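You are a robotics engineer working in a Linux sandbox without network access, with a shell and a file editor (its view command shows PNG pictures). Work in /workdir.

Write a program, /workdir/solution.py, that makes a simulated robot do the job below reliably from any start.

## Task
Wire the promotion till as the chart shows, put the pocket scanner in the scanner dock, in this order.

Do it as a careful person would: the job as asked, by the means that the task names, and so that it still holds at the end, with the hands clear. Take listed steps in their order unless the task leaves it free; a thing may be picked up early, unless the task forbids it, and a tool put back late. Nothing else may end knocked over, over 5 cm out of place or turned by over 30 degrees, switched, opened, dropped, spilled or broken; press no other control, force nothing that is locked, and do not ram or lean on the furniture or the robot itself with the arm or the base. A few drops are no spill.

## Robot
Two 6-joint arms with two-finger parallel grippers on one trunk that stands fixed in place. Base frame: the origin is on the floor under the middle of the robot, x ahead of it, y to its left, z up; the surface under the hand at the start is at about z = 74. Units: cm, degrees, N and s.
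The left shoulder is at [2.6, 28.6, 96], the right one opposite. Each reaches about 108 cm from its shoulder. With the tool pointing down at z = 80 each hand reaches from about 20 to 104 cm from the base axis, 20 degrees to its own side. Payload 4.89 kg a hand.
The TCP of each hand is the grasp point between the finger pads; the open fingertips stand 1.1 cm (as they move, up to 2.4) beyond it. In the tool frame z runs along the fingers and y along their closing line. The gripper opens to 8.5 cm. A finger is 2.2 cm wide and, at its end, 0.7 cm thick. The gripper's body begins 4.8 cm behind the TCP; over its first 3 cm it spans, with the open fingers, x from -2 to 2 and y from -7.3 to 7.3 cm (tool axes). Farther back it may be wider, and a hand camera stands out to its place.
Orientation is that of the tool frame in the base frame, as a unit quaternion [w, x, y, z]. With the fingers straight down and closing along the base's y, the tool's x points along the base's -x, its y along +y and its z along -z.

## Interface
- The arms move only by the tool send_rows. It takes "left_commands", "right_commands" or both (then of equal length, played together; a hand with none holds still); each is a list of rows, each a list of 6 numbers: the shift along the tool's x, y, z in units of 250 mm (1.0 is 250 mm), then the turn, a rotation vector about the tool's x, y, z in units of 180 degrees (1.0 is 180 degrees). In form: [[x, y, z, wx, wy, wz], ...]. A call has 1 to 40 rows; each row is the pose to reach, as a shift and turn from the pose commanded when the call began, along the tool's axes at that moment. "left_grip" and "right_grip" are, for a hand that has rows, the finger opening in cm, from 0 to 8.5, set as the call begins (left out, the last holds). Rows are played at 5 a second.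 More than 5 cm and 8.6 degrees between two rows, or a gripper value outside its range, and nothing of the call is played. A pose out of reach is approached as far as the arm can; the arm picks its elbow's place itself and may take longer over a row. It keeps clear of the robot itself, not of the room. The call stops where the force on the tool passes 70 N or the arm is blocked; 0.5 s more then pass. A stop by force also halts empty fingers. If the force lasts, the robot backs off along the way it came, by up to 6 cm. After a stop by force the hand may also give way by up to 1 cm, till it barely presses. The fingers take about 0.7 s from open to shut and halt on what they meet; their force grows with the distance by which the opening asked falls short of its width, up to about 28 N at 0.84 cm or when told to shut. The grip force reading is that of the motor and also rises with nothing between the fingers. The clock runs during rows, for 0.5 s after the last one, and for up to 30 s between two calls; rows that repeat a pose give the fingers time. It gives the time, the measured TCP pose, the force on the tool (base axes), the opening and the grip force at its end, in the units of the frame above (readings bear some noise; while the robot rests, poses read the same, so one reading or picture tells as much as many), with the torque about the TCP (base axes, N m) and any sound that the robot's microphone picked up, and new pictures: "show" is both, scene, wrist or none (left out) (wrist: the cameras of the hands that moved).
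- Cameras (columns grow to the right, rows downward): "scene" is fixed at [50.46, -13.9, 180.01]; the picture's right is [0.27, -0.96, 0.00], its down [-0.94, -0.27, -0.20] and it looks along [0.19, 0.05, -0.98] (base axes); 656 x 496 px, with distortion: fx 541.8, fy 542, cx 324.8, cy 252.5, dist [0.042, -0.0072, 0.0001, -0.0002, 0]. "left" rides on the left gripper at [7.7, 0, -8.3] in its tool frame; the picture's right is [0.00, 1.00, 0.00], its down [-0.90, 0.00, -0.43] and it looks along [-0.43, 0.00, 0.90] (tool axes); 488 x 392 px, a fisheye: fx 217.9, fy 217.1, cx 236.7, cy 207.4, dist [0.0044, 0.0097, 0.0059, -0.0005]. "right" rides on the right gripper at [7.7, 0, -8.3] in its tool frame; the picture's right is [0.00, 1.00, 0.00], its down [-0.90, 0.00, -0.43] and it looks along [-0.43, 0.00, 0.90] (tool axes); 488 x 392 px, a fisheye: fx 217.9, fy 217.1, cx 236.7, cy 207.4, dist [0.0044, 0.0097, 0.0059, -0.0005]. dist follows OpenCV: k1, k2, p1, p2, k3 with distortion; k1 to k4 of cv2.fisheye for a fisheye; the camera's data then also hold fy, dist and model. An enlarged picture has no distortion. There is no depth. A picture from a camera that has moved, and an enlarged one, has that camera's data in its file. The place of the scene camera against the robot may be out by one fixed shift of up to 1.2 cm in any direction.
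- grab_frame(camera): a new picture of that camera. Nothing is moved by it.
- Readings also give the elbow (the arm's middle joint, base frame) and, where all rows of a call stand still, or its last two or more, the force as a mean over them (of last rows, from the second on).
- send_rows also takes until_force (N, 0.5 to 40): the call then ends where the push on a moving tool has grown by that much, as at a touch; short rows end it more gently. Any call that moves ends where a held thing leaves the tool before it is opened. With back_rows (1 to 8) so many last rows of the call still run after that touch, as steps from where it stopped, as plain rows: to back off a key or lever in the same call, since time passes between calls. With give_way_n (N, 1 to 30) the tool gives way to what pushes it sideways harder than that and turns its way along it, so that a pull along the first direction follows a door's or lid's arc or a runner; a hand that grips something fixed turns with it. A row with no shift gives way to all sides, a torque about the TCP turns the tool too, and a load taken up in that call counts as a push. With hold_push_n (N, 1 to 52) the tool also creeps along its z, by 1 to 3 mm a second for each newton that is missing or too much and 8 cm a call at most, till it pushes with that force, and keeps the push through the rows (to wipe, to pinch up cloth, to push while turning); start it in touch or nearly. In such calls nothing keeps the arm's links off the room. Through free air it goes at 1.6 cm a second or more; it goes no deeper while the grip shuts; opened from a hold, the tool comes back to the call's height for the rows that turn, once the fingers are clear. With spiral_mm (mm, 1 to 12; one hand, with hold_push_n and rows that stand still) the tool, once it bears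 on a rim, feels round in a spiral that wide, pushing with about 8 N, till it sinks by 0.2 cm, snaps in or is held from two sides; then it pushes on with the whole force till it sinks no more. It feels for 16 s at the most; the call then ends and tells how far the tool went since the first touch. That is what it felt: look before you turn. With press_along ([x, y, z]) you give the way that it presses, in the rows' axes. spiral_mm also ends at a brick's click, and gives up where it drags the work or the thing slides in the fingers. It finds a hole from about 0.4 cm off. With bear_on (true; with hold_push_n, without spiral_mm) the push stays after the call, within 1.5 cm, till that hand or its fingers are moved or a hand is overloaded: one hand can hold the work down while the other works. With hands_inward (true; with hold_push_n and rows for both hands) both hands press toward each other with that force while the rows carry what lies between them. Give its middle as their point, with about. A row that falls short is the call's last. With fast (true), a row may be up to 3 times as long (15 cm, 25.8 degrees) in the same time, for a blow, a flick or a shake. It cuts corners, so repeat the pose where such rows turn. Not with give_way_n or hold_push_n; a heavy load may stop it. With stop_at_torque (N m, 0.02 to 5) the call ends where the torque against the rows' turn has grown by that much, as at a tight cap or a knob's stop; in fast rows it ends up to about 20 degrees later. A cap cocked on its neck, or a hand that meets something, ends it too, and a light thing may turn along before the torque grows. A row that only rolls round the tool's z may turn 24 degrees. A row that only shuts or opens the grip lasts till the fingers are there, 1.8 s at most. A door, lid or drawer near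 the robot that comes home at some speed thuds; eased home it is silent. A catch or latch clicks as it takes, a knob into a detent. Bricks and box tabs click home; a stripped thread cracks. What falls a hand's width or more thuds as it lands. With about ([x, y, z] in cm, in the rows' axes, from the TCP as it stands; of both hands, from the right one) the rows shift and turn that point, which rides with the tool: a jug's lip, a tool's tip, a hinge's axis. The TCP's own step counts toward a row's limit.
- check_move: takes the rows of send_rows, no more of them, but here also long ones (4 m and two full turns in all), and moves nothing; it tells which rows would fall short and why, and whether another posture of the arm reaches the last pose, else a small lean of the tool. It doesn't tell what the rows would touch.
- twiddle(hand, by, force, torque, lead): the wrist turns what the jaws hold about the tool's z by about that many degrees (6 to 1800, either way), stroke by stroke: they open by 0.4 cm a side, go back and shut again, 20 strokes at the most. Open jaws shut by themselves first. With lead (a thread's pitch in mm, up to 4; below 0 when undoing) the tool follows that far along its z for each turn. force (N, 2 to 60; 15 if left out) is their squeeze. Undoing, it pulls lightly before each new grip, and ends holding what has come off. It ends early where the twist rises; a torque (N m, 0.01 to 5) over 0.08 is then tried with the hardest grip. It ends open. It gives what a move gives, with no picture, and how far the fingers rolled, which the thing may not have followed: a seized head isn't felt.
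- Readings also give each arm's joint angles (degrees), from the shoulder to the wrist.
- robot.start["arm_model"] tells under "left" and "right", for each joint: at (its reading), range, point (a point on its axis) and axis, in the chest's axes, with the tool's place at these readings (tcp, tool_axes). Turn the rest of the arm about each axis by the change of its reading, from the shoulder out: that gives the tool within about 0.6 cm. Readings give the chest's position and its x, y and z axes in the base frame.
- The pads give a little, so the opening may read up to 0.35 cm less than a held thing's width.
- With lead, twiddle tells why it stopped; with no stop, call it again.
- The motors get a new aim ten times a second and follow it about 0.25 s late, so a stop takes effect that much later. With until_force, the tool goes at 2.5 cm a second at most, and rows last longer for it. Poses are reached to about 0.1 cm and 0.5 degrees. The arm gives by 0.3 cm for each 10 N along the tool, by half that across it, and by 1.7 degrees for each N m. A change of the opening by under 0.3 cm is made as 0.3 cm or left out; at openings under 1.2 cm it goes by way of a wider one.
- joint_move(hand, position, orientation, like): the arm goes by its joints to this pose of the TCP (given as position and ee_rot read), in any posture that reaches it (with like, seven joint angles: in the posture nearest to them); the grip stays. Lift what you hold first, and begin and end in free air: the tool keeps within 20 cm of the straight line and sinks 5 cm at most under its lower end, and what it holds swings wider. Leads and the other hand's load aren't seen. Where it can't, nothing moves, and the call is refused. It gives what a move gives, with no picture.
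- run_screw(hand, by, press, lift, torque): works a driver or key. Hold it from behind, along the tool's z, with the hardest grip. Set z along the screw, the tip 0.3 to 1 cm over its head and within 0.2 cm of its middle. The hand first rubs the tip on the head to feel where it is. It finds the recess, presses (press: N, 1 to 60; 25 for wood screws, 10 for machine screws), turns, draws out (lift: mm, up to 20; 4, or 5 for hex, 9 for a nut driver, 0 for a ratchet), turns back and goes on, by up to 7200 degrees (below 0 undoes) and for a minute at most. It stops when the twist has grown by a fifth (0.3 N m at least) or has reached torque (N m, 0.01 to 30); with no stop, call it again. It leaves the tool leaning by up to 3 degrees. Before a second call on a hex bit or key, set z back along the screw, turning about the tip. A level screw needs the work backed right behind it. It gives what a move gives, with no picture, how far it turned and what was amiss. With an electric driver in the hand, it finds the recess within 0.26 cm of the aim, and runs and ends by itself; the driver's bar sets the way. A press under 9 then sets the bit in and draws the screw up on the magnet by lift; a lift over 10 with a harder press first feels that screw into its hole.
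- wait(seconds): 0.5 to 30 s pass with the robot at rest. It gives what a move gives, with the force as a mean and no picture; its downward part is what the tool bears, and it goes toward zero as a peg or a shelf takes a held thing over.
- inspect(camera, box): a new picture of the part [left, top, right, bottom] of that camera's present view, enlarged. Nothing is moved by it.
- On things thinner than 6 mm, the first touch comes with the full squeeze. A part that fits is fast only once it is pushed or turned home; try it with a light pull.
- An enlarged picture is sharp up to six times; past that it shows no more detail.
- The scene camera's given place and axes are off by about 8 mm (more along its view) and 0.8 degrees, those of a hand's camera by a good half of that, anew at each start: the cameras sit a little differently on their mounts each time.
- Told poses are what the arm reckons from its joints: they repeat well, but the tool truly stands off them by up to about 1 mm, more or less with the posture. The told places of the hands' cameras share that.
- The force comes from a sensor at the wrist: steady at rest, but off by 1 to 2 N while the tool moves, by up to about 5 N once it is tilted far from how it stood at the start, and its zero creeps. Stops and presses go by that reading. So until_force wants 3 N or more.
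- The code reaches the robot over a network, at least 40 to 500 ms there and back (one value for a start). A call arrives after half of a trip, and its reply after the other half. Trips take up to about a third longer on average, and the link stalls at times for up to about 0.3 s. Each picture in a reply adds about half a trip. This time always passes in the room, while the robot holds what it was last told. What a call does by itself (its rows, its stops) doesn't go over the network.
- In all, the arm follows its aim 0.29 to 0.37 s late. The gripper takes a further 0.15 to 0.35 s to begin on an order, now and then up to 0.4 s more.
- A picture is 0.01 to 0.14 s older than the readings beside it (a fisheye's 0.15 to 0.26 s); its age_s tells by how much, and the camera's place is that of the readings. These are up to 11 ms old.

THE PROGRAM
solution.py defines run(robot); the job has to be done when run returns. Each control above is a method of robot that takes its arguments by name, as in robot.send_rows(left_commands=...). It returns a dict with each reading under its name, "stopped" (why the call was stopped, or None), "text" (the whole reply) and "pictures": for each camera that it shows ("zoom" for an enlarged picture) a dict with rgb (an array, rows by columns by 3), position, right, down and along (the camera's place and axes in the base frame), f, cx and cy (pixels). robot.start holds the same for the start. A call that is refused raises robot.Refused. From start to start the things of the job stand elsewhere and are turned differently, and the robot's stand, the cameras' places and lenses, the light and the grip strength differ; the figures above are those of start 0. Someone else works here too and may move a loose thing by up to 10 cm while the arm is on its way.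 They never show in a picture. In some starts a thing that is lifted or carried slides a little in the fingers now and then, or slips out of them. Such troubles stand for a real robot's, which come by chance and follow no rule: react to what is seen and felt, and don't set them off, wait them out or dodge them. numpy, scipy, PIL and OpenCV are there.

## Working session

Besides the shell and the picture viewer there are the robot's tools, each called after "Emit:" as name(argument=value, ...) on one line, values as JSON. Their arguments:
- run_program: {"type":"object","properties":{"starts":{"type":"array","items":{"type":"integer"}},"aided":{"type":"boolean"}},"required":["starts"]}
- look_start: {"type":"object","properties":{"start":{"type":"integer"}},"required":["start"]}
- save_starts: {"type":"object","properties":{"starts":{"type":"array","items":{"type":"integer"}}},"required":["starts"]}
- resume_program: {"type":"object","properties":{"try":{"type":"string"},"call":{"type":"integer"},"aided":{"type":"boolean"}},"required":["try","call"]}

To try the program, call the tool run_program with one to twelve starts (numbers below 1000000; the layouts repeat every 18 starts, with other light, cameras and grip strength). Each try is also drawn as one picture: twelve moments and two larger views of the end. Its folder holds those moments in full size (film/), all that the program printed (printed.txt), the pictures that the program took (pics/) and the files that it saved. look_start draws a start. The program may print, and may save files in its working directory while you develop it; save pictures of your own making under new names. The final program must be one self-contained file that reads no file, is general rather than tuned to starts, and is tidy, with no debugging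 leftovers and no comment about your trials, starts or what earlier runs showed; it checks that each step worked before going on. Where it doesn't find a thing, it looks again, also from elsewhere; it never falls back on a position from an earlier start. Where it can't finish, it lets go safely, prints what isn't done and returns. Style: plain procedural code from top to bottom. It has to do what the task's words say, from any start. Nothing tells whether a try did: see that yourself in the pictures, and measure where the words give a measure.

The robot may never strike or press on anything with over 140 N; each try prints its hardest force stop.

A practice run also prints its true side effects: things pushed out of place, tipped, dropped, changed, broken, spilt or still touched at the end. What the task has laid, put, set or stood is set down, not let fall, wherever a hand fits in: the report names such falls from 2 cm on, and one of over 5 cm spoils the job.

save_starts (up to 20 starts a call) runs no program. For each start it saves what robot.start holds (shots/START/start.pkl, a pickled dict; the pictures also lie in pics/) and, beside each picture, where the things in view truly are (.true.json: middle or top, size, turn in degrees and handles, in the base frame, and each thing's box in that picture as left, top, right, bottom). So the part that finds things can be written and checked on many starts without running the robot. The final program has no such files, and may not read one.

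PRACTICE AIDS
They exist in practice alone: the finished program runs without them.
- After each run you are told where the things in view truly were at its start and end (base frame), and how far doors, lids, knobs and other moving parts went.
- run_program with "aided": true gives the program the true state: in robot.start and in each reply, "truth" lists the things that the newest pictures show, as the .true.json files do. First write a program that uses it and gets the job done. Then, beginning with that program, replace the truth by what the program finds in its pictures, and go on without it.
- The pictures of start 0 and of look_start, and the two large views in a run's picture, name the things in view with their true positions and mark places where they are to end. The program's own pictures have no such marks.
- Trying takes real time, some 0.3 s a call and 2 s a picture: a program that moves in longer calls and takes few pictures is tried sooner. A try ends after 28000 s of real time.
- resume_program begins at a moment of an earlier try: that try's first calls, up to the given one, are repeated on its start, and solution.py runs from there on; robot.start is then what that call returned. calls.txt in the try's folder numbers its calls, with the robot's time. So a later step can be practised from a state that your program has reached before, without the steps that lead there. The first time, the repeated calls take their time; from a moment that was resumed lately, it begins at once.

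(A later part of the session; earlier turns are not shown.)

```bash
cd /workdir && wc -l main.py dev.py t1.py && cat main.py
```

```text
 1010 main.py
   76 dev.py
   21 t1.py
 1107 total
"""Wire the promotion till as its chart shows, then put the pocket scanner in its dock.

Everything is found with the two hand cameras. Lengths are in cm, angles in degrees and
forces in N. A pose is a pair (position, axes), the axes being the columns of a matrix.
A plug's and a socket's x axis points the way that the plug goes in.
"""
import itertools

import cv2
import numpy as np
from scipy.ndimage import gaussian_filter1d
from scipy.optimize import least_squares
from scipy.spatial.transform import Rotation

# The wiring chart: lead, socket on the till, device. Each socket is framed in its lead's colour.
CHART = (("yellow", "CARD", "card reader"),
         ("blue", "DISPLAY", "customer display"),
         ("green", "BELL", "call bell"),
         ("white", "SCAN", "scanner dock"),
         ("red", "PRINT", "receipt printer"))

COUNTER_Z = 74.0
SOCKET_Z = COUNTER_Z + 3.0
FRAME_HALF = np.array([1.45, 1.1])          # the coloured frame round a socket, outside
FRAME_BAND = 0.2
PLUG_HALF = np.array([1.4, 0.8, 0.6])       # a plug's body
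PLUG_ROUNDING = 0.2
BOOT_LENGTH = 1.0                           # the sleeve between body and cable
PIN_LENGTH = {"yellow": 1.3, "blue": 0.9, "green": 1.0, "white": 0.9, "red": 0.9}
ROUND_PIN = "green"                         # the one plug that goes in at any roll
SCANNER_HALF = np.array([1.4, 2.3, 5.0])
SCANNER_ROUNDING = 0.5
POCKET_FLOOR = np.array([4.6, 0.0, -0.4])   # from the dock's socket
POCKET_DEPTH = 3.4
# Housings, as boxes from their socket: from and to what depth, half width, height.
HOUSINGS = {"till": [(0, 13, 3.8, 6.0), (9, 13, 3.8, 10.0)],
            "card reader": [(0, 12, 3.7, 6.0)],
            "customer display": [(0, 7, 4.1, 5.5), (4, 7.5, 5.6, 16.5)],
            "call bell": [(0, 6.5, 3.4, 5.5), (0.6, 6, 2.7, 8.5)],
            "scanner dock": [(0, 7.6, 3.7, 6.1)],
            "receipt printer": [(0, 14, 6.1, 8.6), (3, 14, 5.5, 10.0)]}

CAMERA_PLACE = np.array([7.7, 0.0, -8.3])   # in the tool frame
CAMERA_AXES = np.array([[0, 1, 0], [-0.903, 0, -0.429], [-0.429, 0, 0.903]]).T
FINGER_REACH = 2.4                          # nearly shut fingertips, beyond the TCP
TOOL_DOWN = np.diag([-1.0, 1.0, -1.0])
TRAVEL_Z = 93.0
REST = {"left": (55.0, 45.0, 105.0), "right": (55.0, -45.0, 105.0)}
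UP = np.array([0.0, 0.0, 1.0])
CORNERS = np.array(list(itertools.product((-1.0, 1.0), repeat=3)))


# ---------------------------------------------------------------- geometry

def unit(vectors):
    return vectors / np.linalg.norm(vectors, axis=-1, keepdims=True)


def turn(x=0.0, y=0.0, z=0.0):
    """The rotation about x, then y, then z."""
    return Rotation.from_euler("xyz", (x, y, z), degrees=True).as_matrix()


def angles(axes):
    """Roll, pitch and yaw, as turn() takes them."""
    return Rotation.from_matrix(axes).as_euler("xyz", degrees=True)


def tool_axes(lean, yaw=0.0):
    """Fingers down and leaning forward by `lean`, the camera behind them."""
    return turn(0, -lean, yaw) @ TOOL_DOWN


def nudged(pose, change):
    """The pose shifted by change[:3] and turned by change[3:], along its own axes."""
    return pose[0] + pose[1] @ change[:3], pose[1] @ turn(*change[3:])


def seen_from(frame, pose):
    return (pose[0] - frame[0]) @ frame[1], frame[1].T @ pose[1]


def placed(frame, pose):
    return frame[0] + frame[1] @ pose[0], frame[1] @ pose[1]


def tool_for(goal, held):
    """The tool pose that brings a thing held at `held` to `goal`."""
    axes = goal[1] @ held[1].T
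    return goal[0] - axes @ held[0], axes


def raised(pose, height):
    return pose[0] + height * UP, pose[1]


def solve(misfit, start, spread):
    """Least squares that forgives stray pixels; the unknowns are expected within `spread` of 0."""
    def residuals(x):
        error = misfit(x)
        return np.concatenate([np.sign(error) * np.sqrt(np.log1p(error ** 2)), x / spread])
    return least_squares(residuals, start, x_scale=spread, max_nfev=25).x


# ---------------------------------------------------------------- moving

def tool_pose(job, hand):
    w, x, y, z = job["reply"][hand + "_ee_rot"]
    return (np.array(job["reply"][hand + "_position"], float),
            Rotation.from_quat((x, y, z, w)).as_matrix())


def finger_gap(job, hand):
    return job["reply"][hand + "_finger_gap"]


def row_to(job, hand, goal):
    shift, axes = seen_from(tool_pose(job, hand), goal)
    return np.concatenate([shift / 25, Rotation.from_matrix(axes).as_rotvec() / np.pi])


def send(job, hand, rows, opening=None, **options):
    options[hand + "_commands"] = np.asarray(rows, float).tolist()
    if opening is not None:
        options[hand + "_grip"] = float(opening)
    job["reply"] = job["robot"].send_rows(**options)
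    return job["reply"]


def move(job, hand, goal, step=4.0, opening=None, **options):
    """Goes straight to the goal, `step` cm a row, and settles. True if it got there."""
    row = row_to(job, hand, goal)
    rows = max(np.linalg.norm(row[:3]) * 25 / step, np.linalg.norm(row[3:]) * 180 / min(7.5, 4 * step))
    count = int(np.clip(np.ceil(rows), 1, 37))
    shares = np.minimum(np.arange(1, count + 4) / count, 1)
    reply = send(job, hand, np.outer(shares, row), opening, **options)
    return not reply["stopped"] and np.linalg.norm(tool_pose(job, hand)[0] - goal[0]) < 0.6


def move_exactly(job, hand, goal, step):
    """A move, with a second one to take out what the first has missed."""
    if not move(job, hand, goal, step):
        return False
    return np.linalg.norm(tool_pose(job, hand)[0] - goal[0]) < 0.06 or move(job, hand, goal, step)


def set_fingers(job, hand, opening):
    send(job, hand, np.zeros((3, 6)), opening)
    return finger_gap(job, hand)


def rise(job, hand, height=TRAVEL_Z):
    here = tool_pose(job, hand)
    if here[0][2] < height - 1:
        move(job, hand, raised(here, height - here[0][2]), 3.0)


def travel(job, hand, goal, opening=None):
    """Takes an empty hand over everything on the counter to the goal, the other one aside."""
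    other = "left" if hand == "right" else "right"
    if abs(tool_pose(job, other)[0][1] - goal[0][1]) < 45:
        rest(job, other)
    rise(job, hand)
    above = raised(goal, max(0.0, TRAVEL_Z - goal[0][2]))
    if not move(job, hand, above, opening=opening):
        return False
    return goal[0][2] >= TRAVEL_Z or move(job, hand, goal, 3.0)


def rest(job, hand):
    if np.linalg.norm(tool_pose(job, hand)[0] - REST[hand]) > 2:
        rise(job, hand)
        move(job, hand, (np.array(REST[hand]), tool_axes(10)))


def reachable(job, hand, goal):
    reply = job["robot"].check_move(**{hand + "_commands": [row_to(job, hand, goal).tolist()]})
    return "short" not in reply["text"]


def hand_for(position):
    return "left" if position[1] > 0 else "right"


def obstacles(job):
    """The housings, the plugs that are in and the scanner, each as (pose, half size)."""
    boxes = []
    for socket in job["sockets"]:
        for near, far, half_width, height in HOUSINGS[socket["device"]]:
            middle = np.array([(near + far) / 2, 0, height / 2 + COUNTER_Z - SOCKET_Z])
            boxes.append((placed(socket["pose"], (middle, np.eye(3))),
                          np.array([(far - near) / 2, half_width, height / 2])))
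        if socket["wired"]:
            boxes.append((seat(socket, 0.5), PLUG_HALF + (0.5, 0, 0)))
    if job["scanner"] is not None:
        boxes.append((job["scanner"], SCANNER_HALF))
    return boxes


def clearance(boxes, tool, opening):
    """The least distance between the gripper, with its camera and wrist, and the boxes."""
    side = opening / 2
    sections = [(0, 1.1, side + 0.7, FINGER_REACH), (0, 1.1, side + 1.0, 0.5), (0, 1.4, side + 1.8, -1.4),
                (0, 1.9, side + 3.2, -3.0), (0, 2.0, 6.6, -4.8), (0, 2.0, 7.0, -6.5), (0, 3.0, 6.8, -8.0),
                (0, 3.8, 4.0, -8.5), (0, 4.2, 4.2, -11.0), (0, 4.5, 4.5, -14.0), (0, 5.0, 5.0, -17.0),
                (7.5, 2.2, 2.2, -7.0), (7.5, 3.0, 2.2, -10.5)]
    across = np.linspace(-1, 1, 5)
    points = np.array([(x + a * half_x, b * half_y, z)
                       for x, half_x, half_y, z in sections for a in across for b in across])
    points = tool[0] + points @ tool[1].T
    least = np.inf
    for (centre, axes), half in boxes:
        outside = np.abs((points - centre) @ axes) - half
        distance = np.linalg.norm(np.maximum(outside, 0), axis=1) + np.minimum(outside.max(axis=1), 0)
        least = min(least, distance.min())
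    return least


# ---------------------------------------------------------------- pictures

def project(picture, points):
    local = (np.asarray(points, float) - picture["pose"][0]) @ picture["pose"][1]
    if picture.get("model") == "fisheye":
        radius = np.hypot(local[..., 0], local[..., 1]) + 1e-9
        angle = np.arctan2(radius, local[..., 2])
        scale = angle * np.polyval([*picture["dist"][::-1], 1], angle ** 2) / radius
    else:
        scale = 1 / np.maximum(local[..., 2], 1e-3)
    return (local[..., :2] * scale[..., None] * (picture["f"], picture.get("fy", picture["f"]))
            + (picture["cx"], picture["cy"]))


def sample(image, pixels):
    pixels = pixels.astype(np.float32)
    return cv2.remap(image, pixels[..., 0], pixels[..., 1], cv2.INTER_LINEAR)


def grid(xs, ys, z):
    x, y = np.meshgrid(xs, ys, indexing="ij")
    return np.stack([x, y, np.full_like(x, z)], axis=-1)


def develop(job, hand, picture):
    """Adds the camera's corrected pose, and the colours with the counter's tint taken out."""
    picture = dict(picture)
    told = (np.array(picture["position"], float),
            np.array([picture["right"], picture["down"], picture["along"]], float).T)
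    picture["pose"] = nudged(told, job["mounting"][hand])
    rgb = picture["rgb"].astype(np.float32)
    if hand not in job["tint"]:
        x, y, _ = told[0]
        patch = grid(x + np.arange(12, 24, 0.25), y + np.arange(-10, 10, 0.25), COUNTER_Z)
        tint = np.median(sample(rgb, project(picture, patch)), axis=(0, 1))
        job["tint"][hand] = tint / tint.mean()
    picture["colours"] = rgb / job["tint"][hand] / max(np.percentile(rgb.mean(axis=2), 75), 20)
    picture["colours"] = picture["colours"].astype(np.float32)
    return picture


def wide_view(job, hand):
    return develop(job, hand, job["robot"].grab_frame(camera=hand)["pictures"][hand])


def close_view(job, hand, point, radius):
    """An enlarged picture of what lies within `radius` of the point."""
    lens = dict(job["robot"].start["pictures"][hand])
    lens["pose"] = nudged(placed(tool_pose(job, hand), (CAMERA_PLACE, CAMERA_AXES)), job["mounting"][hand])
    height, width = lens["rgb"].shape[:2]
    reach = lens["f"] * np.arctan(radius / np.linalg.norm(point - lens["pose"][0]))
    centre = np.clip(project(lens, point), reach, (width - reach, height - reach))
    box = [int(value) for value in (*(centre - reach), *(centre + reach))]
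    return develop(job, hand, job["robot"].inspect(camera=hand, box=box)["pictures"]["zoom"])


def aim(point, distance, lean, yaw=0.0):
    """The tool pose from which the camera sees the point at that distance, clear of the fingers."""
    axes = tool_axes(lean, yaw)
    return point - axes @ (CAMERA_PLACE + distance * CAMERA_AXES[:, 2]), axes


def strength(colours, colour):
    """How much of a colour there is; the bare counter has none of any, lit or in shadow."""
    red, green, blue = np.moveaxis(colours, -1, 0)
    if colour == "yellow":
        return np.minimum(red, green) - blue
    if colour == "blue":
        return blue - np.maximum(red, green)
    if colour == "green":
        return green - np.maximum(red, blue)
    if colour == "red":
        return red - np.maximum(green, blue)
    if colour == "teal":
        return np.minimum(green, blue) - red - 0.5 * np.abs(blue - green)
    return blue - red


def likeness(picture, colour):
    """From 0 to 1: whether each pixel shows a thing of that colour, whatever its shading."""
    colours = cv2.GaussianBlur(picture["colours"], (0, 0), 0.7 if "model" in picture else 1.2)
    low, high = {"yellow": (0.07, 0.18), "blue": (0.10, 0.20), "green": (0.03, 0.10), "red": (0.10, 0.22),
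                 "teal": (0.03, 0.07), "white": (0.015, 0.045)}[colour]
    share = strength(colours, colour) / (colours.sum(axis=2) + 0.15)
    like = np.clip((share - low) / (high - low), 0, 1)
    if colour == "white":
        like *= np.clip((colours.min(axis=2) - 0.3) / 0.2, 0, 1) * np.clip((0.16 - share) / 0.04, 0, 1)
    return like.astype(np.float32)


def trace(picture, score, like, pose, edge, reach):
    """Looks across a model's edge points for where the score falls most steeply.

    Returns the points that were seen, the pixels where they were, and the edges' normals there.
    """
    points, outward, along = edge
    world = pose[0] + points @ pose[1].T
    pixels = project(picture, world)
    tangent = unit(project(picture, world + 0.01 * along @ pose[1].T) - pixels)
    normal = tangent[:, ::-1] * (1, -1)
    normal *= np.sign(np.sum(normal * (project(picture, world + 0.01 * outward @ pose[1].T) - pixels),
                             axis=1, keepdims=True))
    margin = 4
    span = max(3, int(reach * picture["f"] / np.linalg.norm(pose[0] - picture["pose"][0])))
    steps = np.arange(-span - margin, span + margin + 1)
    lines = [pixels[:, None] + steps[:, None] * normal[:, None] + k * tangent[:, None] for k in (-3, -1, 1, 3)]
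    fall = -gaussian_filter1d(np.mean([sample(score, line) for line in lines], axis=0), 1.3, axis=1, order=1)
    merit = fall[:, margin:-margin]
    if like is not None:
        inside = np.mean([sample(like, line) for line in lines], axis=0)
        merit = merit * (0.1 + inside[:, :-2 * margin]) * (1.1 - inside[:, 2 * margin:])
    rows, best = np.arange(len(points)), merit.argmax(axis=1) + margin
    for _ in range(2):
        best = np.clip(best + np.argmax([fall[rows, best + k] for k in (-1, 0, 1)], axis=0) - 1, 1, len(steps) - 2)
    before, peak, after = (fall[rows, best + k] for k in (-1, 0, 1))
    offset = steps[best] + np.clip(0.5 * (after - before) / np.maximum(2 * peak - before - after, 1e-9), -1, 1)
    height, width = score.shape
    seen = ((peak > 0.2 * np.percentile(peak, 75)) & (np.abs(offset) < span + 0.5)
            & np.all((pixels > span) & (pixels < (width - span, height - span)), axis=1))
    return points[seen], (pixels + offset[:, None] * normal)[seen], normal[seen]


def misfit(picture, pose, traced):
    """By how many pixels the traced edge points miss the model at that pose."""
    points, pixels, normal = traced
    return np.sum((project(picture, pose[0] + points @ pose[1].T) - pixels) * normal, axis=1)


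def outline(half, rounding, eye):
    """Points on the silhouette of a rounded box seen from `eye`, in the box's own frame."""
    corners = CORNERS * (half - rounding)
    view = unit(-eye)
    right = unit(np.cross(view, (0.3, 0.9, 0.1)))
< truncated lines 357-681 >
...0) < 2.1:
        set_fingers(job, hand, opening)
        return None
    position, axes = seen_from(tool_pose(job, hand), plug)
    return position * (1, 0, 1), axes


def fit_held_plug(job, hand, colour, held):
    """Sees how the plug now sits in the fingers. Returns its pose in the tool frame, or None."""
    tool = tool_pose(job, hand)
    heading = unit(held[1][:, 0] * (1, 0, 1))
    width = np.array([0.0, 1.0, 0.0])
    square = placed(tool, (held[0] * (1, 0, 1), np.array([heading, width, np.cross(heading, width)]).T))
    gap = finger_gap(job, hand)
    rolls = [0] if abs(gap - 1.6) < 0.08 else [90] if gap < 1.3 else [-60, -25, 25, 60]
    spread = (0.3, 0.05, 0.2, 1.5 if rolls == [0] else 60, 4, 1)
    picture = close_view(job, hand, square[0], 2.7)
    plug, share = fit_thing([picture], colour, square, spread,
                            [(0, 0, 0, roll, 0, 0) for roll in rolls], (0.35, 0.15, 0.06))
    if share < 0.7:
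        starts = [(x, 0, 0, roll, pitch, 0) for roll in rolls for x in (-0.7, 0, 0.7) for pitch in (-15, 0, 15)]
        other = fit_thing([picture], colour, square, spread, starts, (0.5, 0.3, 0.15, 0.06))
        if other[1] > share + 0.05:
            plug, share = other
    return seen_from(tool, plug) if share > 0.45 else None


def holding(job, hand):
    return finger_gap(job, hand) > 1.0 and job["reply"][hand + "_finger_force"] > 5


def plugging_pose(socket, held, out):
    """The tool pose that holds the plug in line with the socket, that far from home."""
    goal = seat(socket, out)
    if socket["colour"] == ROUND_PIN:
        sideways = held[1][1]
        goal = goal[0], goal[1] @ turn(x=-np.degrees(np.arctan2(sideways[2], sideways[1])))
    return tool_for(goal, held)


def depth_to_go(job, hand, socket, held):
    return -seen_from(seat(socket), placed(tool_pose(job, hand), held))[0][0]


def push_in(job, hand, socket, held):
    """Pushes the plug in. Returns "home" if it clicked, "in" if it only entered, or "missed"."""
    pin = PIN_LENGTH[socket["colour"]]
    if not move_exactly(job, hand, plugging_pose(socket, held, pin + 0.25), 0.6):
        return "missed"
    way = socket["pose"][1][:, 0] @ tool_pose(job, hand)[1]
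    reply = send(job, hand, np.zeros((4, 6)), hold_push_n=21, spiral_mm=4, press_along=way.tolist())
    if "snap" in str(reply.get("heard")):
        return "home"
    return "in" if depth_to_go(job, hand, socket, held) < pin - 0.3 else "missed"


def press_home(job, hand, socket):
    """Presses a plug that is partly in on its shoulders, the fingers astride its boot."""
    behind = placed(seat(socket, 2.3), (np.array([-PLUG_HALF[0], 0, 0]), np.eye(3)))
    axes = socket["pose"][1] @ tool_axes(15)
    start = behind[0] - axes[:, 2] * FINGER_REACH - 0.6 * UP, axes
    if travel(job, hand, start, opening=2.4) and set_fingers(job, hand, 0.95) < 1.3:
        move(job, hand, (start[0] + 2.6 * socket["pose"][1][:, 0], axes), 0.15, until_force=26)
        move(job, hand, start, 0.5)
    set_fingers(job, hand, 2.4)


def sticks_out(job, hand, socket):
    """How far from home the plug in this socket is, or None if no plug is seen in it."""
    picture = close_view(job, hand, seat(socket)[0], 3.2)
    rolls = (0, -30, 30, -60, 60, 90) if socket["colour"] == ROUND_PIN else (0,)
    starts = [(-out, 0, 0, roll, 0, 0) for roll in rolls for out in (0, 0.6)]
    plug, share = fit_thing([picture], socket["colour"], seat(socket), (1, 0.05, 0.02, 60, 1, 1), starts,
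                            (0.3, 0.15, 0.06))
    return -seen_from(seat(socket), plug)[0][0] if share > 0.5 else None


def check_socket(job, hand, socket):
    """Looks at the socket from above and behind; see sticks_out()."""
    if not travel(job, hand, aim(seat(socket)[0], 20, 15), opening=6.0):
        return None
    return sticks_out(job, hand, socket)


def put_plug_down(job, hand, socket, held):
    """Lays the plug on the counter in front of its socket."""
    here = tool_pose(job, hand)
    back = here[0] - 4.0 * socket["pose"][1][:, 0], here[1]
    move(job, hand, back, 1.0)
    drop = placed(back, held)[0][2] - COUNTER_Z - PLUG_HALF[2]
    move(job, hand, raised(back, -drop), 0.4, until_force=4)
    set_fingers(job, hand, 2.7)


def carry_and_plug(job, hand, socket, held):
    """Takes the held plug to the socket, pushes it in and lets go. Returns as push_in()."""
    pin = PIN_LENGTH[socket["colour"]]
    here = tool_pose(job, hand)
    lifted = raised(here, max(SOCKET_Z - placed(here, held)[0][2], 1.0))
    ready = plugging_pose(socket, held, pin + 2.2)
    behind = plugging_pose(socket, held, 6.0)
    path = [lifted, ready]
    if abs(lifted[0][1] - ready[0][1]) > 1.5:
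        path[1:1] = [(np.array([min(lifted[0][0], behind[0][0]), *lifted[0][1:]]), lifted[1]), behind]
    outcome = "missed"
    if all(move(job, hand, goal, 1.5) and holding(job, hand) for goal in path):
        for _ in range(3):
            seen = fit_held_plug(job, hand, socket["colour"], held)
            if seen is None:
                break
            held = seen
            if clearance(obstacles(job), plugging_pose(socket, held, 0), 1.6) < 0.05:
                break
            outcome = push_in(job, hand, socket, held)
            if outcome != "missed" or not holding(job, hand):
                break
            move(job, hand, plugging_pose(socket, held, pin + 2.2), 1.0)
    if outcome == "missed" and holding(job, hand):
        put_plug_down(job, hand, socket, held)
    else:
        set_fingers(job, hand, 2.7)
    here = tool_pose(job, hand)
    move(job, hand, (here[0] - 4 * here[1][:, 2], here[1]), 1.5)
    return outcome


def wire_end(job, socket, other):
    """Plugs one end of a lead into this socket and checks that it is home."""
    hand = hand_for(socket["pose"][0])
    for _ in range(6):
        if not measure_socket(job, hand, socket):
            continue
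        plug = find_plug(job, hand, socket, other)
        held = plug and pick_plug(job, hand, socket["colour"], plug)
        if held is None or carry_and_plug(job, hand, socket, held) == "missed":
            continue
        out = check_socket(job, hand, socket)
        for _ in range(2):
            if out is not None and out > 0.25:
                press_home(job, hand, socket)
                out = check_socket(job, hand, socket)
        if out is not None:
            socket["wired"] = out <= 0.25
            break
    return socket["wired"]


def wire_lead(job, colour):
    """Plugs in both ends: first one that might slide off the counter, else the nearer one."""
    first, second = (socket for socket in job["sockets"] if socket["colour"] == colour)
    distances = []
    for socket, other in ((second, first), (first, second)):
        plug = find_plug(job, hand_for(socket["pose"][0]), socket, other)
        distances.append(socket["pose"][0][0] - plug[0][0] if plug else 10.0)
    if (distances[0] > distances[1]) == (max(distances) > 16):
        first, second = second, first
    done = wire_end(job, first, second)
    return wire_end(job, second, first) and done


# ---------------------------------------------------------------- the scanner

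def dock_of(job):
    return next(socket for socket in job["sockets"] if socket["device"] == "scanner dock")


def find_scanner(job):
    """Finds the scanner's pose from two places above the counter and keeps it in the job."""
    dock_y = dock_of(job)["pose"][0][1]
    xs, ys = row_x(job) + np.arange(-24, 24, 0.3), dock_y + np.arange(-24, 48, 0.3)
    if job["scanner"] is None:
        places = [(row_x(job) - 8, dock_y + 8), (row_x(job) - 12, dock_y + 26), (row_x(job), dock_y - 8)]
    else:
        x, y, _ = job["scanner"][0]
        places = [(min(x - 4, row_x(job)), y), (row_x(job) - 8, dock_y + 8), (row_x(job) - 12, dock_y + 26)]
    job["scanner"] = None
    for x, y in places:
        if not travel(job, "right", (np.array([x, y, 100.0]), tool_axes(15)), opening=8.5):
            continue
        picture = wide_view(job, "right")
        like = likeness(picture, "teal")
        column = np.mean([cv2.blur(sample(like, project(picture, grid(xs, ys, COUNTER_Z + z))), (9, 9))
                          for z in np.arange(1, 10)], axis=0)
        if column.max() < 0.35:
            continue
        i, j = np.mean(np.nonzero(column > 0.9 * column.max()), axis=1).astype(int)
        rough = np.array([xs[i], ys[j], COUNTER_Z + SCANNER_HALF[2]]), np.eye(3)
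        pictures = []
        for yaw in (-25, 25):
            if travel(job, "right", aim(rough[0], 30, 18, yaw)):
                pictures.append(close_view(job, "right", rough[0], 8.5))
        if pictures:
            pose, share = fit_thing(pictures, "teal", rough, (3, 3, 0.1, 0.5, 0.5, 200),
                                    [(0, 0, 0, 0, 0, yaw) for yaw in range(-90, 90, 30)], (2.0, 1.0, 0.5, 0.2, 0.1))
            if share > 0.5:
                job["scanner"] = pose
                return True
    return False


def scanner_grasp(scanner, quarter, lean=20):
    """The tool pose that takes the scanner's top, after that many quarter turns round it."""
    axes = scanner[1] @ tool_axes(lean, 90 * quarter)
    return scanner[0] + scanner[1][:, 2] * (SCANNER_HALF[2] - 0.4) - 0.2 * axes[:, 2], axes


def pick_scanner(job):
    """Takes the scanner by its top. Returns its pose in the tool frame, or None."""
    scanner, job["scanner"] = job["scanner"], None
    boxes = obstacles(job)
    job["scanner"] = scanner
    choices = []
    for quarter in range(4):
        grasp = scanner_grasp(scanner, quarter)
        width = 2 * SCANNER_HALF[1 - quarter % 2]
        yaw = abs(angles(grasp[1] @ TOOL_DOWN)[2])
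        if yaw < 110 and clearance(boxes, grasp, width + 2) > 0.3 and reachable(job, "right", raised(grasp, 6)):
            choices.append((yaw + 120 * (quarter % 2), quarter, width))
    if not choices:
        return None
    _, quarter, width = min(choices)
    if not travel(job, "right", raised(scanner_grasp(scanner, quarter), 5), opening=width + 2):
        return None
    scanner, share = fit_thing([close_view(job, "right", scanner[0] + UP, 6.5)], "teal", scanner,
                               (0.5, 0.5, 0.05, 0.3, 0.3, 5), [np.zeros(6)], (0.6, 0.3, 0.1))
    if share < 0.45:
        return None
    grasp = scanner_grasp(scanner, quarter)
    if not move(job, "right", grasp, 0.5, until_force=4) or abs(set_fingers(job, "right", 0) - width) > 0.5:
        set_fingers(job, "right", width + 2)
        return None
    job["scanner"] = None
    position, axes = seen_from(tool_pose(job, "right"), scanner)
    return position * (1, 0, 1), axes @ turn(z=180 * (quarter // 2))


def fit_held_scanner(job, held):
    """Sees how the scanner now hangs in the fingers. Returns its pose in the tool frame, or None."""
    tool = tool_pose(job, "right")
    expected = placed(tool, held)
    broad = abs(held[1][1, 1]) > 0.7
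    spread = (0.5, 0.05, 0.5, 0.5, 8, 1) if broad else (0.05, 0.5, 0.5, 8, 0.5, 1)
    pose, share = fit_thing([close_view(job, "right", expected[0], 6.5)], "teal", expected, spread,
                            [np.zeros(6)], (1.0, 0.5, 0.25, 0.1))
    return seen_from(tool, pose) if share > 0.35 else None


def stand_scanner(job, held, foot, rim, via=()):
    """Carries the scanner over a rim that high and stands it on `foot`. True if it stands there."""
    hand = "right"
    goal = raised(foot, SCANNER_HALF[2])
    goal = max((goal, (goal[0], goal[1] @ turn(z=180))), key=lambda pose: tool_for(pose, held)[1][0, 2])
    above = raised(goal, rim + 1.2)
    here = tool_pose(job, hand)
    height = above[0][2] - placed(here, held)[0][2]
    path = [raised(here, height)]
    path += [tool_for((np.array([x, y, above[0][2]]), goal[1]), held) for x, y in via] + [tool_for(above, held)]
    standing = False
    if all(move(job, hand, pose, 2.0) and holding(job, hand) for pose in path):
        for _ in range(3):
            held = fit_held_scanner(job, held) or held
            if not move_exactly(job, hand, tool_for(raised(goal, rim + 0.5), held), 1.0):
                break
            move(job, hand, tool_for(raised(goal, -0.6), held), 0.25, until_force=6)
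            standing = placed(tool_pose(job, hand), held)[0][2] < goal[0][2] + 0.6
            if standing or not holding(job, hand):
                break
            move(job, hand, tool_for(above, held), 1.0)
    set_fingers(job, hand, min(8.5, finger_gap(job, hand) + 2))
    rise(job, hand)
    job["scanner"] = goal
    return standing


def parking_place(job):
    """Beyond the end of the row and behind it, where no lead and no hand at work comes."""
    return placed(dock_of(job)["pose"], (np.array([10.0, -15.0, COUNTER_Z - SOCKET_Z]), np.eye(3)))


def clear_scanner(job):
    """Stands the scanner out of the way of the wiring."""
    for _ in range(4):
        if not find_scanner(job):
            return False
        foot = parking_place(job)
        x, y, _ = job["scanner"][0]
        if x > row_x(job) + 5 and y < foot[0][1] + 5:
            return True
        held = pick_scanner(job)
        if held:
            lane = min(x, row_x(job) - 6)
            via = [(lane, y), (lane, foot[0][1])] if y > foot[0][1] + 7 else []
            stand_scanner(job, held, foot, 0.6, via)
    return False


def dock_scanner(job):
    """Puts the scanner into the dock's pocket and checks that it stands in it."""
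    dock = dock_of(job)
    floor = placed(dock["pose"], (POCKET_FLOOR, np.eye(3)))
    for _ in range(4):
        if not find_scanner(job):
            return False
        held = pick_scanner(job)
        if held and stand_scanner(job, held, floor, POCKET_DEPTH):
            return True
    return False


# ---------------------------------------------------------------- the job

def do_job(job):
    """Does the steps in their order. Returns what is left undone."""
    if not find_sockets(job):
        return ["the sockets were not all found, so nothing is wired and the scanner is not docked"]
    for hand in ("left", "right"):
        own = [socket for socket in job["sockets"] if hand_for(socket["pose"][0]) == hand]
        own.sort(key=lambda socket: abs(abs(socket["pose"][0][1]) - 28))
        calibrate(job, hand, own)
    clear_scanner(job)
    for colour, _, _ in CHART:
        wire_lead(job, colour)
    undone = [f"the {s['colour']} lead is not in {s['name']}" for s in job["sockets"] if not s["wired"]]
    if undone:
        return undone + ["the scanner is not docked, as the wiring comes first"]
    return [] if dock_scanner(job) else ["the scanner is not in its dock"]


def run(robot):
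    job = {"robot": robot, "reply": robot.start, "sockets": [], "scanner": None, "tint": {},
           "mounting": {"left": np.zeros(6), "right": np.zeros(6)}}
    undone = do_job(job)
    for hand in ("left", "right"):
        rest(job, hand)
    print("Not done: " + "; ".join(undone) + "." if undone else "The till is wired and the scanner is in its dock.")
```

```bash
cd /workdir && cat dev.py mk.sh t1.py lib0.py mont.py; ls runs shots; ls runs/007_start1
```

```text
# ======== practice harness (not part of the program)
import pickle as _pk, time as _time, functools as _ft, traceback as _tb
np.set_printoptions(precision=2, suppress=True, linewidth=220)
_D = {"n": 0, "job": None, "truth": {}, "calls": 0}
def _fmt(v):
    if isinstance(v, tuple) and len(v) == 2 and isinstance(v[1], np.ndarray) and v[1].shape == (3, 3):
        return f"<{v[0]} {np.round(angles(v[1]), 1)}>"
    if isinstance(v, (tuple, list)): return "(" + ", ".join(_fmt(x) for x in v) + ")"
    if isinstance(v, dict): return v.get("name", "") + ("/" + v["colour"] if "colour" in v else "")
    if isinstance(v, (float, np.floating)): return f"{v:.2f}"
    if isinstance(v, np.ndarray) and v.size > 12: return "."
    return str(v)
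def _log(*a):
    print(f"[{_D['calls']}|{_D['job']['reply']['clock']:.0f}]", *a)
def _wrap(name, post=None, args=True):
    f = globals()[name]
    @_ft.wraps(f)
    def g(*a, **k):
        r = f(*a, **k)
        _log(name, *[_fmt(x) for x in a[1:] if args and not isinstance(x, (tuple, list))], "->", _fmt(r), post(a, r) if post else "")
        return r
    globals()[name] = g
def _truth(colour, near):
    name = "pocket scanner" if colour == "teal" else colour + " plug"
    ts = [t for t in _D["truth"] or [] if t["name"] == name]
    if not ts: return None
    return min(ts, key=lambda t: np.linalg.norm(np.array(t["centre"]) - near))
_fit_thing = fit_thing
def fit_thing(pictures, colour, expected, spread, starts, reaches):
    t0 = _time.time()
    pose, share = _fit_thing(pictures, colour, expected, spread, starts, reaches)
    import sys
    who = sys._getframe(1).f_code.co_name
    t = _truth(colour, pose[0]); note = ""
    if t:
        c = pose[0] + (0 if colour == "teal" else pose[1][:, 0] * (PIN_LENGTH[colour] - 1) / 2)
        note = f"ERR {c - t['centre']} yaw {(angles(pose[1])[2] - t['yaw']) % 180 - 90:.1f} tilt {t['tilt']} z {t['foot_top_z']}"
    _D["n"] += 1
    _log(f"  fit{_D['n']:03d} {who} {colour} {_fmt(pose)} share {share:.2f} n{len(starts)} {_time.time() - t0:.1f}s", note)
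    _pk.dump(dict(who=who, pics=[{k: (v.astype(np.float16) if k == "colours" else v) for k, v in p.items() if k != "rgb"} for p in pictures], colour=colour, expected=expected,
                  spread=spread, starts=starts, reaches=reaches, pose=pose, share=share, truth=t, reply={k: v for k, v in _D["job"]["reply"].items() if k not in ("pictures", "truth", "text")}), open(f"fit{_D['n']:03d}.pkl", "wb"))
    return pose, share
_send = send
def send(job, hand, rows, opening=None, **options):
    r = _send(job, hand, rows, opening, **options)
    extra = [l for l in r["text"].split("\n") if not l.startswith(("clock", "left_", "right_", "chest", "left j", "right j"))]
    if extra or r["stopped"] or "hold_push_n" in options:
        _log("   send", hand, {k: v for k, v in options.items() if k != "press_along"}, extra, "at", r[hand + "_position"], "F", r[hand + "_ft_force"], "gap", r[hand + "_finger_gap"])
    return r
_wrap("find_sockets", lambda a, r: [(s["colour"], s["pose"][0][:2].round(1).tolist()) for s in a[0]["sockets"]])
_wrap("calibrate", lambda a, r: a[0]["mounting"][a[1]])
_wrap("measure_socket", lambda a, r: _fmt(a[2]["pose"]))
_wrap("push_in", lambda a, r: f"rel {seen_from(seat(a[2]), placed(tool_pose(a[0], a[1]), a[3]))[0]}")
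_wrap("pick_plug", lambda a, r: finger_gap(a[0], a[1]))
for _n in "find_plug choose_lean fit_held_plug press_home check_socket put_plug_down carry_and_plug wire_end find_scanner pick_scanner fit_held_scanner stand_scanner clear_scanner dock_scanner".split() + globals().get("_MORE", []):
    if _n in globals(): _wrap(_n)
_do_job = do_job
def do_job(job):
    _D["job"] = job
    return globals().get("_instead", _do_job)(job)
class _Spy:
    def __init__(self, robot): self._r = robot
    def __getattr__(self, name):
        v = getattr(self._r, name)
        if not callable(v) or name == "Refused": return v
        def call(**k):
            r = v(**k); _D["calls"] += 1
            if r.get("truth"): _D["truth"] = r["truth"]
            if name == "check_move" and _D.setdefault("cm", {}).setdefault(r["text"][:12], _D["calls"]) == _D["calls"]: _log("check_move", {k: v for k, v in r.items() if k != "truth"})
            return r
        return call
_run = run
def run(robot):
    _run(_Spy(robot))
#!/bin/bash
cd /workdir; cat main.py dev.py "$@" > solution.py; python3 -c "import solution"
from main import *
from lib0 import load
import time
np.set_printoptions(precision=2,suppress=True,linewidth=200)
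for s in (1,4,7,12,15,17):
    job=dict(tint={},mounting=dict(left=np.zeros(6),right=np.zeros(6)),scanner=None)
    fr=[];t=time.time()
    for y in (-2,-20,-38,12,32,52):
        fr+=frames_in(develop(job,hand_for((0,y)),load(f'runs/007_start{s}/sv{y}z')))
    job['sockets']=S=name_sockets(fr)
    print(s,round(time.time()-t,1),S and [(x['colour'][0],x['pose'][0][:2].round(1).tolist()) for x in S])
    X=row_x(job)
    print('   in ',sorted([(round(float(m),2),c and c[0]) for m,c,p in fr if min(np.linalg.norm(p-x['pose'][0]) for x in S)<2],key=lambda a:a[0])[:6],' out',sorted([(round(float(m),2),c,round(p[0]-X)) for m,c,p in fr if min(np.linalg.norm(p-x['pose'][0]) for x in S)>=2],key=lambda a:-a[0])[:5])
    for y,cols in ((-38,['white']),(-10,['white','red']),(22,['yellow','blue','green']),(45,['green','blue'])):
        p=develop(job,hand_for((0,y)),load(f'runs/007_start{s}/top{y}'))
        for c in cols:
            T=[t for t in p['state']['truth'] if t['name']==c+' plug']
            out=[]
            for q in plugs_in(job,p,c):
                t=min(T,key=lambda t:np.linalg.norm(q[0]-t['centre'])); out.append(f"{(q[0]-t['centre'])[:2].round(1)} {(angles(q[1])[2]-t['yaw']-90):.0f}")
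            print('     ',y,c,sum(abs(t['centre'][1]-y)<22 for t in T),out)
import numpy as np, cv2, pickle
from scipy.spatial.transform import Rotation as Rot
DOWN=np.array([[-1.,0,0],[0,1,0],[0,0,-1]])
S={}
def note(r):
    S['r']=r; return r
def pose(h):
    r=S['r']; q=r[h+'_ee_rot']
    return np.array(r[h+'_position'],float), Rot.from_quat([q[1],q[2],q[3],q[0]]).as_matrix()
def ori(yaw=0,pitch=0):
    # pitch>0: fingers point forward
    return Rot.from_euler('z',yaw,degrees=True).as_matrix()@Rot.from_euler('y',-pitch,degrees=True).as_matrix()@DOWN
def rows_to(h,p,R,step=3.0,ang=7.0):
    p0,R0=pose(h)
    d=R0.T@(np.array(p,float)-p0); w=Rot.from_matrix(R0.T@R).as_rotvec(degrees=True)
    n=int(max(1,np.ceil(np.linalg.norm(d)/step),np.ceil(np.linalg.norm(w)/ang)))
    return [list(d*k/n/25)+list(w*k/n/180) for k in range(1,n+1)]
def move(robot,h,p,R,grip=None,step=3.0,settle=3,**kw):
    rows=rows_to(h,p,R,step); a={h+'_commands':rows+[rows[-1]]*settle}
    if grip is not None: a[h+'_grip']=grip
    r=note(robot.send_rows(**a,**kw))
    if r['stopped']: print('stopped',r['stopped'])
    return r
def save(name,pic,extra=None):
    cv2.imwrite(name+'.png',pic['rgb'][...,::-1])
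    d={k:v for k,v in pic.items() if k!='rgb'}
    d['state']={k:v for k,v in S['r'].items() if k not in('pictures',)}
    d['extra']=extra
    pickle.dump(d,open(name+'.pkl','wb'))
def camR(pic): return np.array([pic['right'],pic['down'],pic['along']],float).T
def project(pic,P):
    P=np.asarray(P,float); q=(P-pic['position'])@camR(pic)
    f=pic['f']; fy=pic.get('fy',f)
    if pic.get('model')=='fisheye':
        r=np.hypot(q[...,0],q[...,1])+1e-12; t=np.arctan2(r,q[...,2]); k=pic['dist']
        s=t*(1+k[0]*t**2+k[1]*t**4+k[2]*t**6+k[3]*t**8)/r
        return np.stack([pic['cx']+f*q[...,0]*s,pic['cy']+fy*q[...,1]*s],-1)
    x=q[...,0]/q[...,2];y=q[...,1]/q[...,2]
    if pic.get('dist') is not None:
        k=pic['dist'];r2=x*x+y*y;s=1+k[0]*r2+k[1]*r2**2;x=x*s;y=y*s
    return np.stack([pic['cx']+f*x,pic['cy']+fy*y],-1)
def ray(pic,uv):
    uv=np.asarray(uv,float);f=pic['f']; fy=pic.get('fy',f)
    x=(uv[...,0]-pic['cx'])/f;y=(uv[...,1]-pic['cy'])/fy
    if pic.get('model')=='fisheye':
        r=np.hypot(x,y)+1e-12;t=r.copy();k=pic['dist']
        for _ in range(8): t=r/(1+k[0]*t**2+k[1]*t**4+k[2]*t**6+k[3]*t**8)
        d=np.stack([x/r*np.sin(t),y/r*np.sin(t),np.cos(t)],-1)
    else:
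        d=np.stack([x,y,np.ones_like(x)],-1);d/=np.linalg.norm(d,axis=-1,keepdims=True)
    return d@camR(pic).T
def onz(pic,uv,z):
    d=ray(pic,uv);return pic['position']+d*((z-pic['position'][2])/d[...,2])[...,None]
def load(name):
    d=pickle.load(open(name+'.pkl','rb'));d['rgb']=cv2.imread(name+'.png')[...,::-1].copy();return d
def zoom(robot,h,pic,P,half):
    c=project(pic,P); s=half/np.linalg.norm(np.array(P)-pic['position'])*pic['f']
    b=[int(max(0,c[0]-s)),int(max(0,c[1]-s)),int(min(488,c[0]+s)),int(min(392,c[1]+s))]
    return robot.inspect(camera=h,box=b)['pictures']['zoom']

def st(h,tag=''):
    r=S['r']; p,R=pose(h)
    extra=[l for l in r['text'].split('\n') if not l.startswith(('clock','left_','right_','chest','left j','right j'))]
    print(tag,r['clock'],p,np.round(Rot.from_matrix(R@DOWN.T).as_euler('xyz',degrees=True),1),'F',r[h+'_ft_force'],'M',r[h+'_moment'],'gap',r[h+'_finger_gap'],r[h+'_finger_force'],extra,[k for k in r if not k.startswith(('clock','left','right','chest','text','pictures','stopped','truth'))])
def grip(robot,h,g,**kw):
    return note(robot.send_rows(**{h+'_commands':[[0]*6]*3,h+'_grip':g},**kw))
import sys,cv2,numpy as np
def mont(files,out,cols=3,scale=1.0,label=True,gain=1.0):
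    ims=[cv2.imread(f) if isinstance(f,str) else f for f in files]
    ims=[cv2.resize(i,None,fx=scale,fy=scale,interpolation=cv2.INTER_CUBIC if scale>1 else cv2.INTER_AREA) for i in ims]
    H=max(i.shape[0] for i in ims);W=max(i.shape[1] for i in ims)
    rows=(len(ims)+cols-1)//cols
    M=np.zeros((rows*H,cols*W,3),np.uint8)
    for k,i in enumerate(ims):
        i=np.clip(i*float(gain),0,255).astype(np.uint8)
        if label and isinstance(files[k],str): cv2.putText(i,files[k].split('/')[-1][:-4],(3,14),0,0.5,(255,0,255),1)
        M[k//cols*H:k//cols*H+i.shape[0],k%cols*W:k%cols*W+i.shape[1]]=i
    cv2.imwrite(out,M)
if __name__=='__main__':
    mont(sys.argv[4:],sys.argv[1],int(sys.argv[2]),float(sys.argv[3]))
runs:
002_start13
003_start0
004_start0
005_start0
006_start0
007_start1
007_start12
007_start15
007_start17
007_start4
007_start7

shots:
0
1
10
11
12
13
14
15
16
17
2
3
4
5
6
7
8
9
calls.txt
film
film.png
pics
printed.txt
solution.py
sv-2.pkl
sv-2.png
sv-20.pkl
sv-20.png
sv-20z.pkl
sv-20z.png
sv-2z.pkl
sv-2z.png
sv-38.pkl
sv-38.png
sv-38z.pkl
sv-38z.png
sv12.pkl
sv12.png
sv12z.pkl
sv12z.png
sv32.pkl
sv32.png
sv32z.pkl
sv32z.png
sv52.pkl
sv52.png
sv52z.pkl
sv52z.png
top-10.pkl
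top-10.png
top-38.pkl
top-38.png
top22.pkl
top22.png
top45.pkl
top45.png
```

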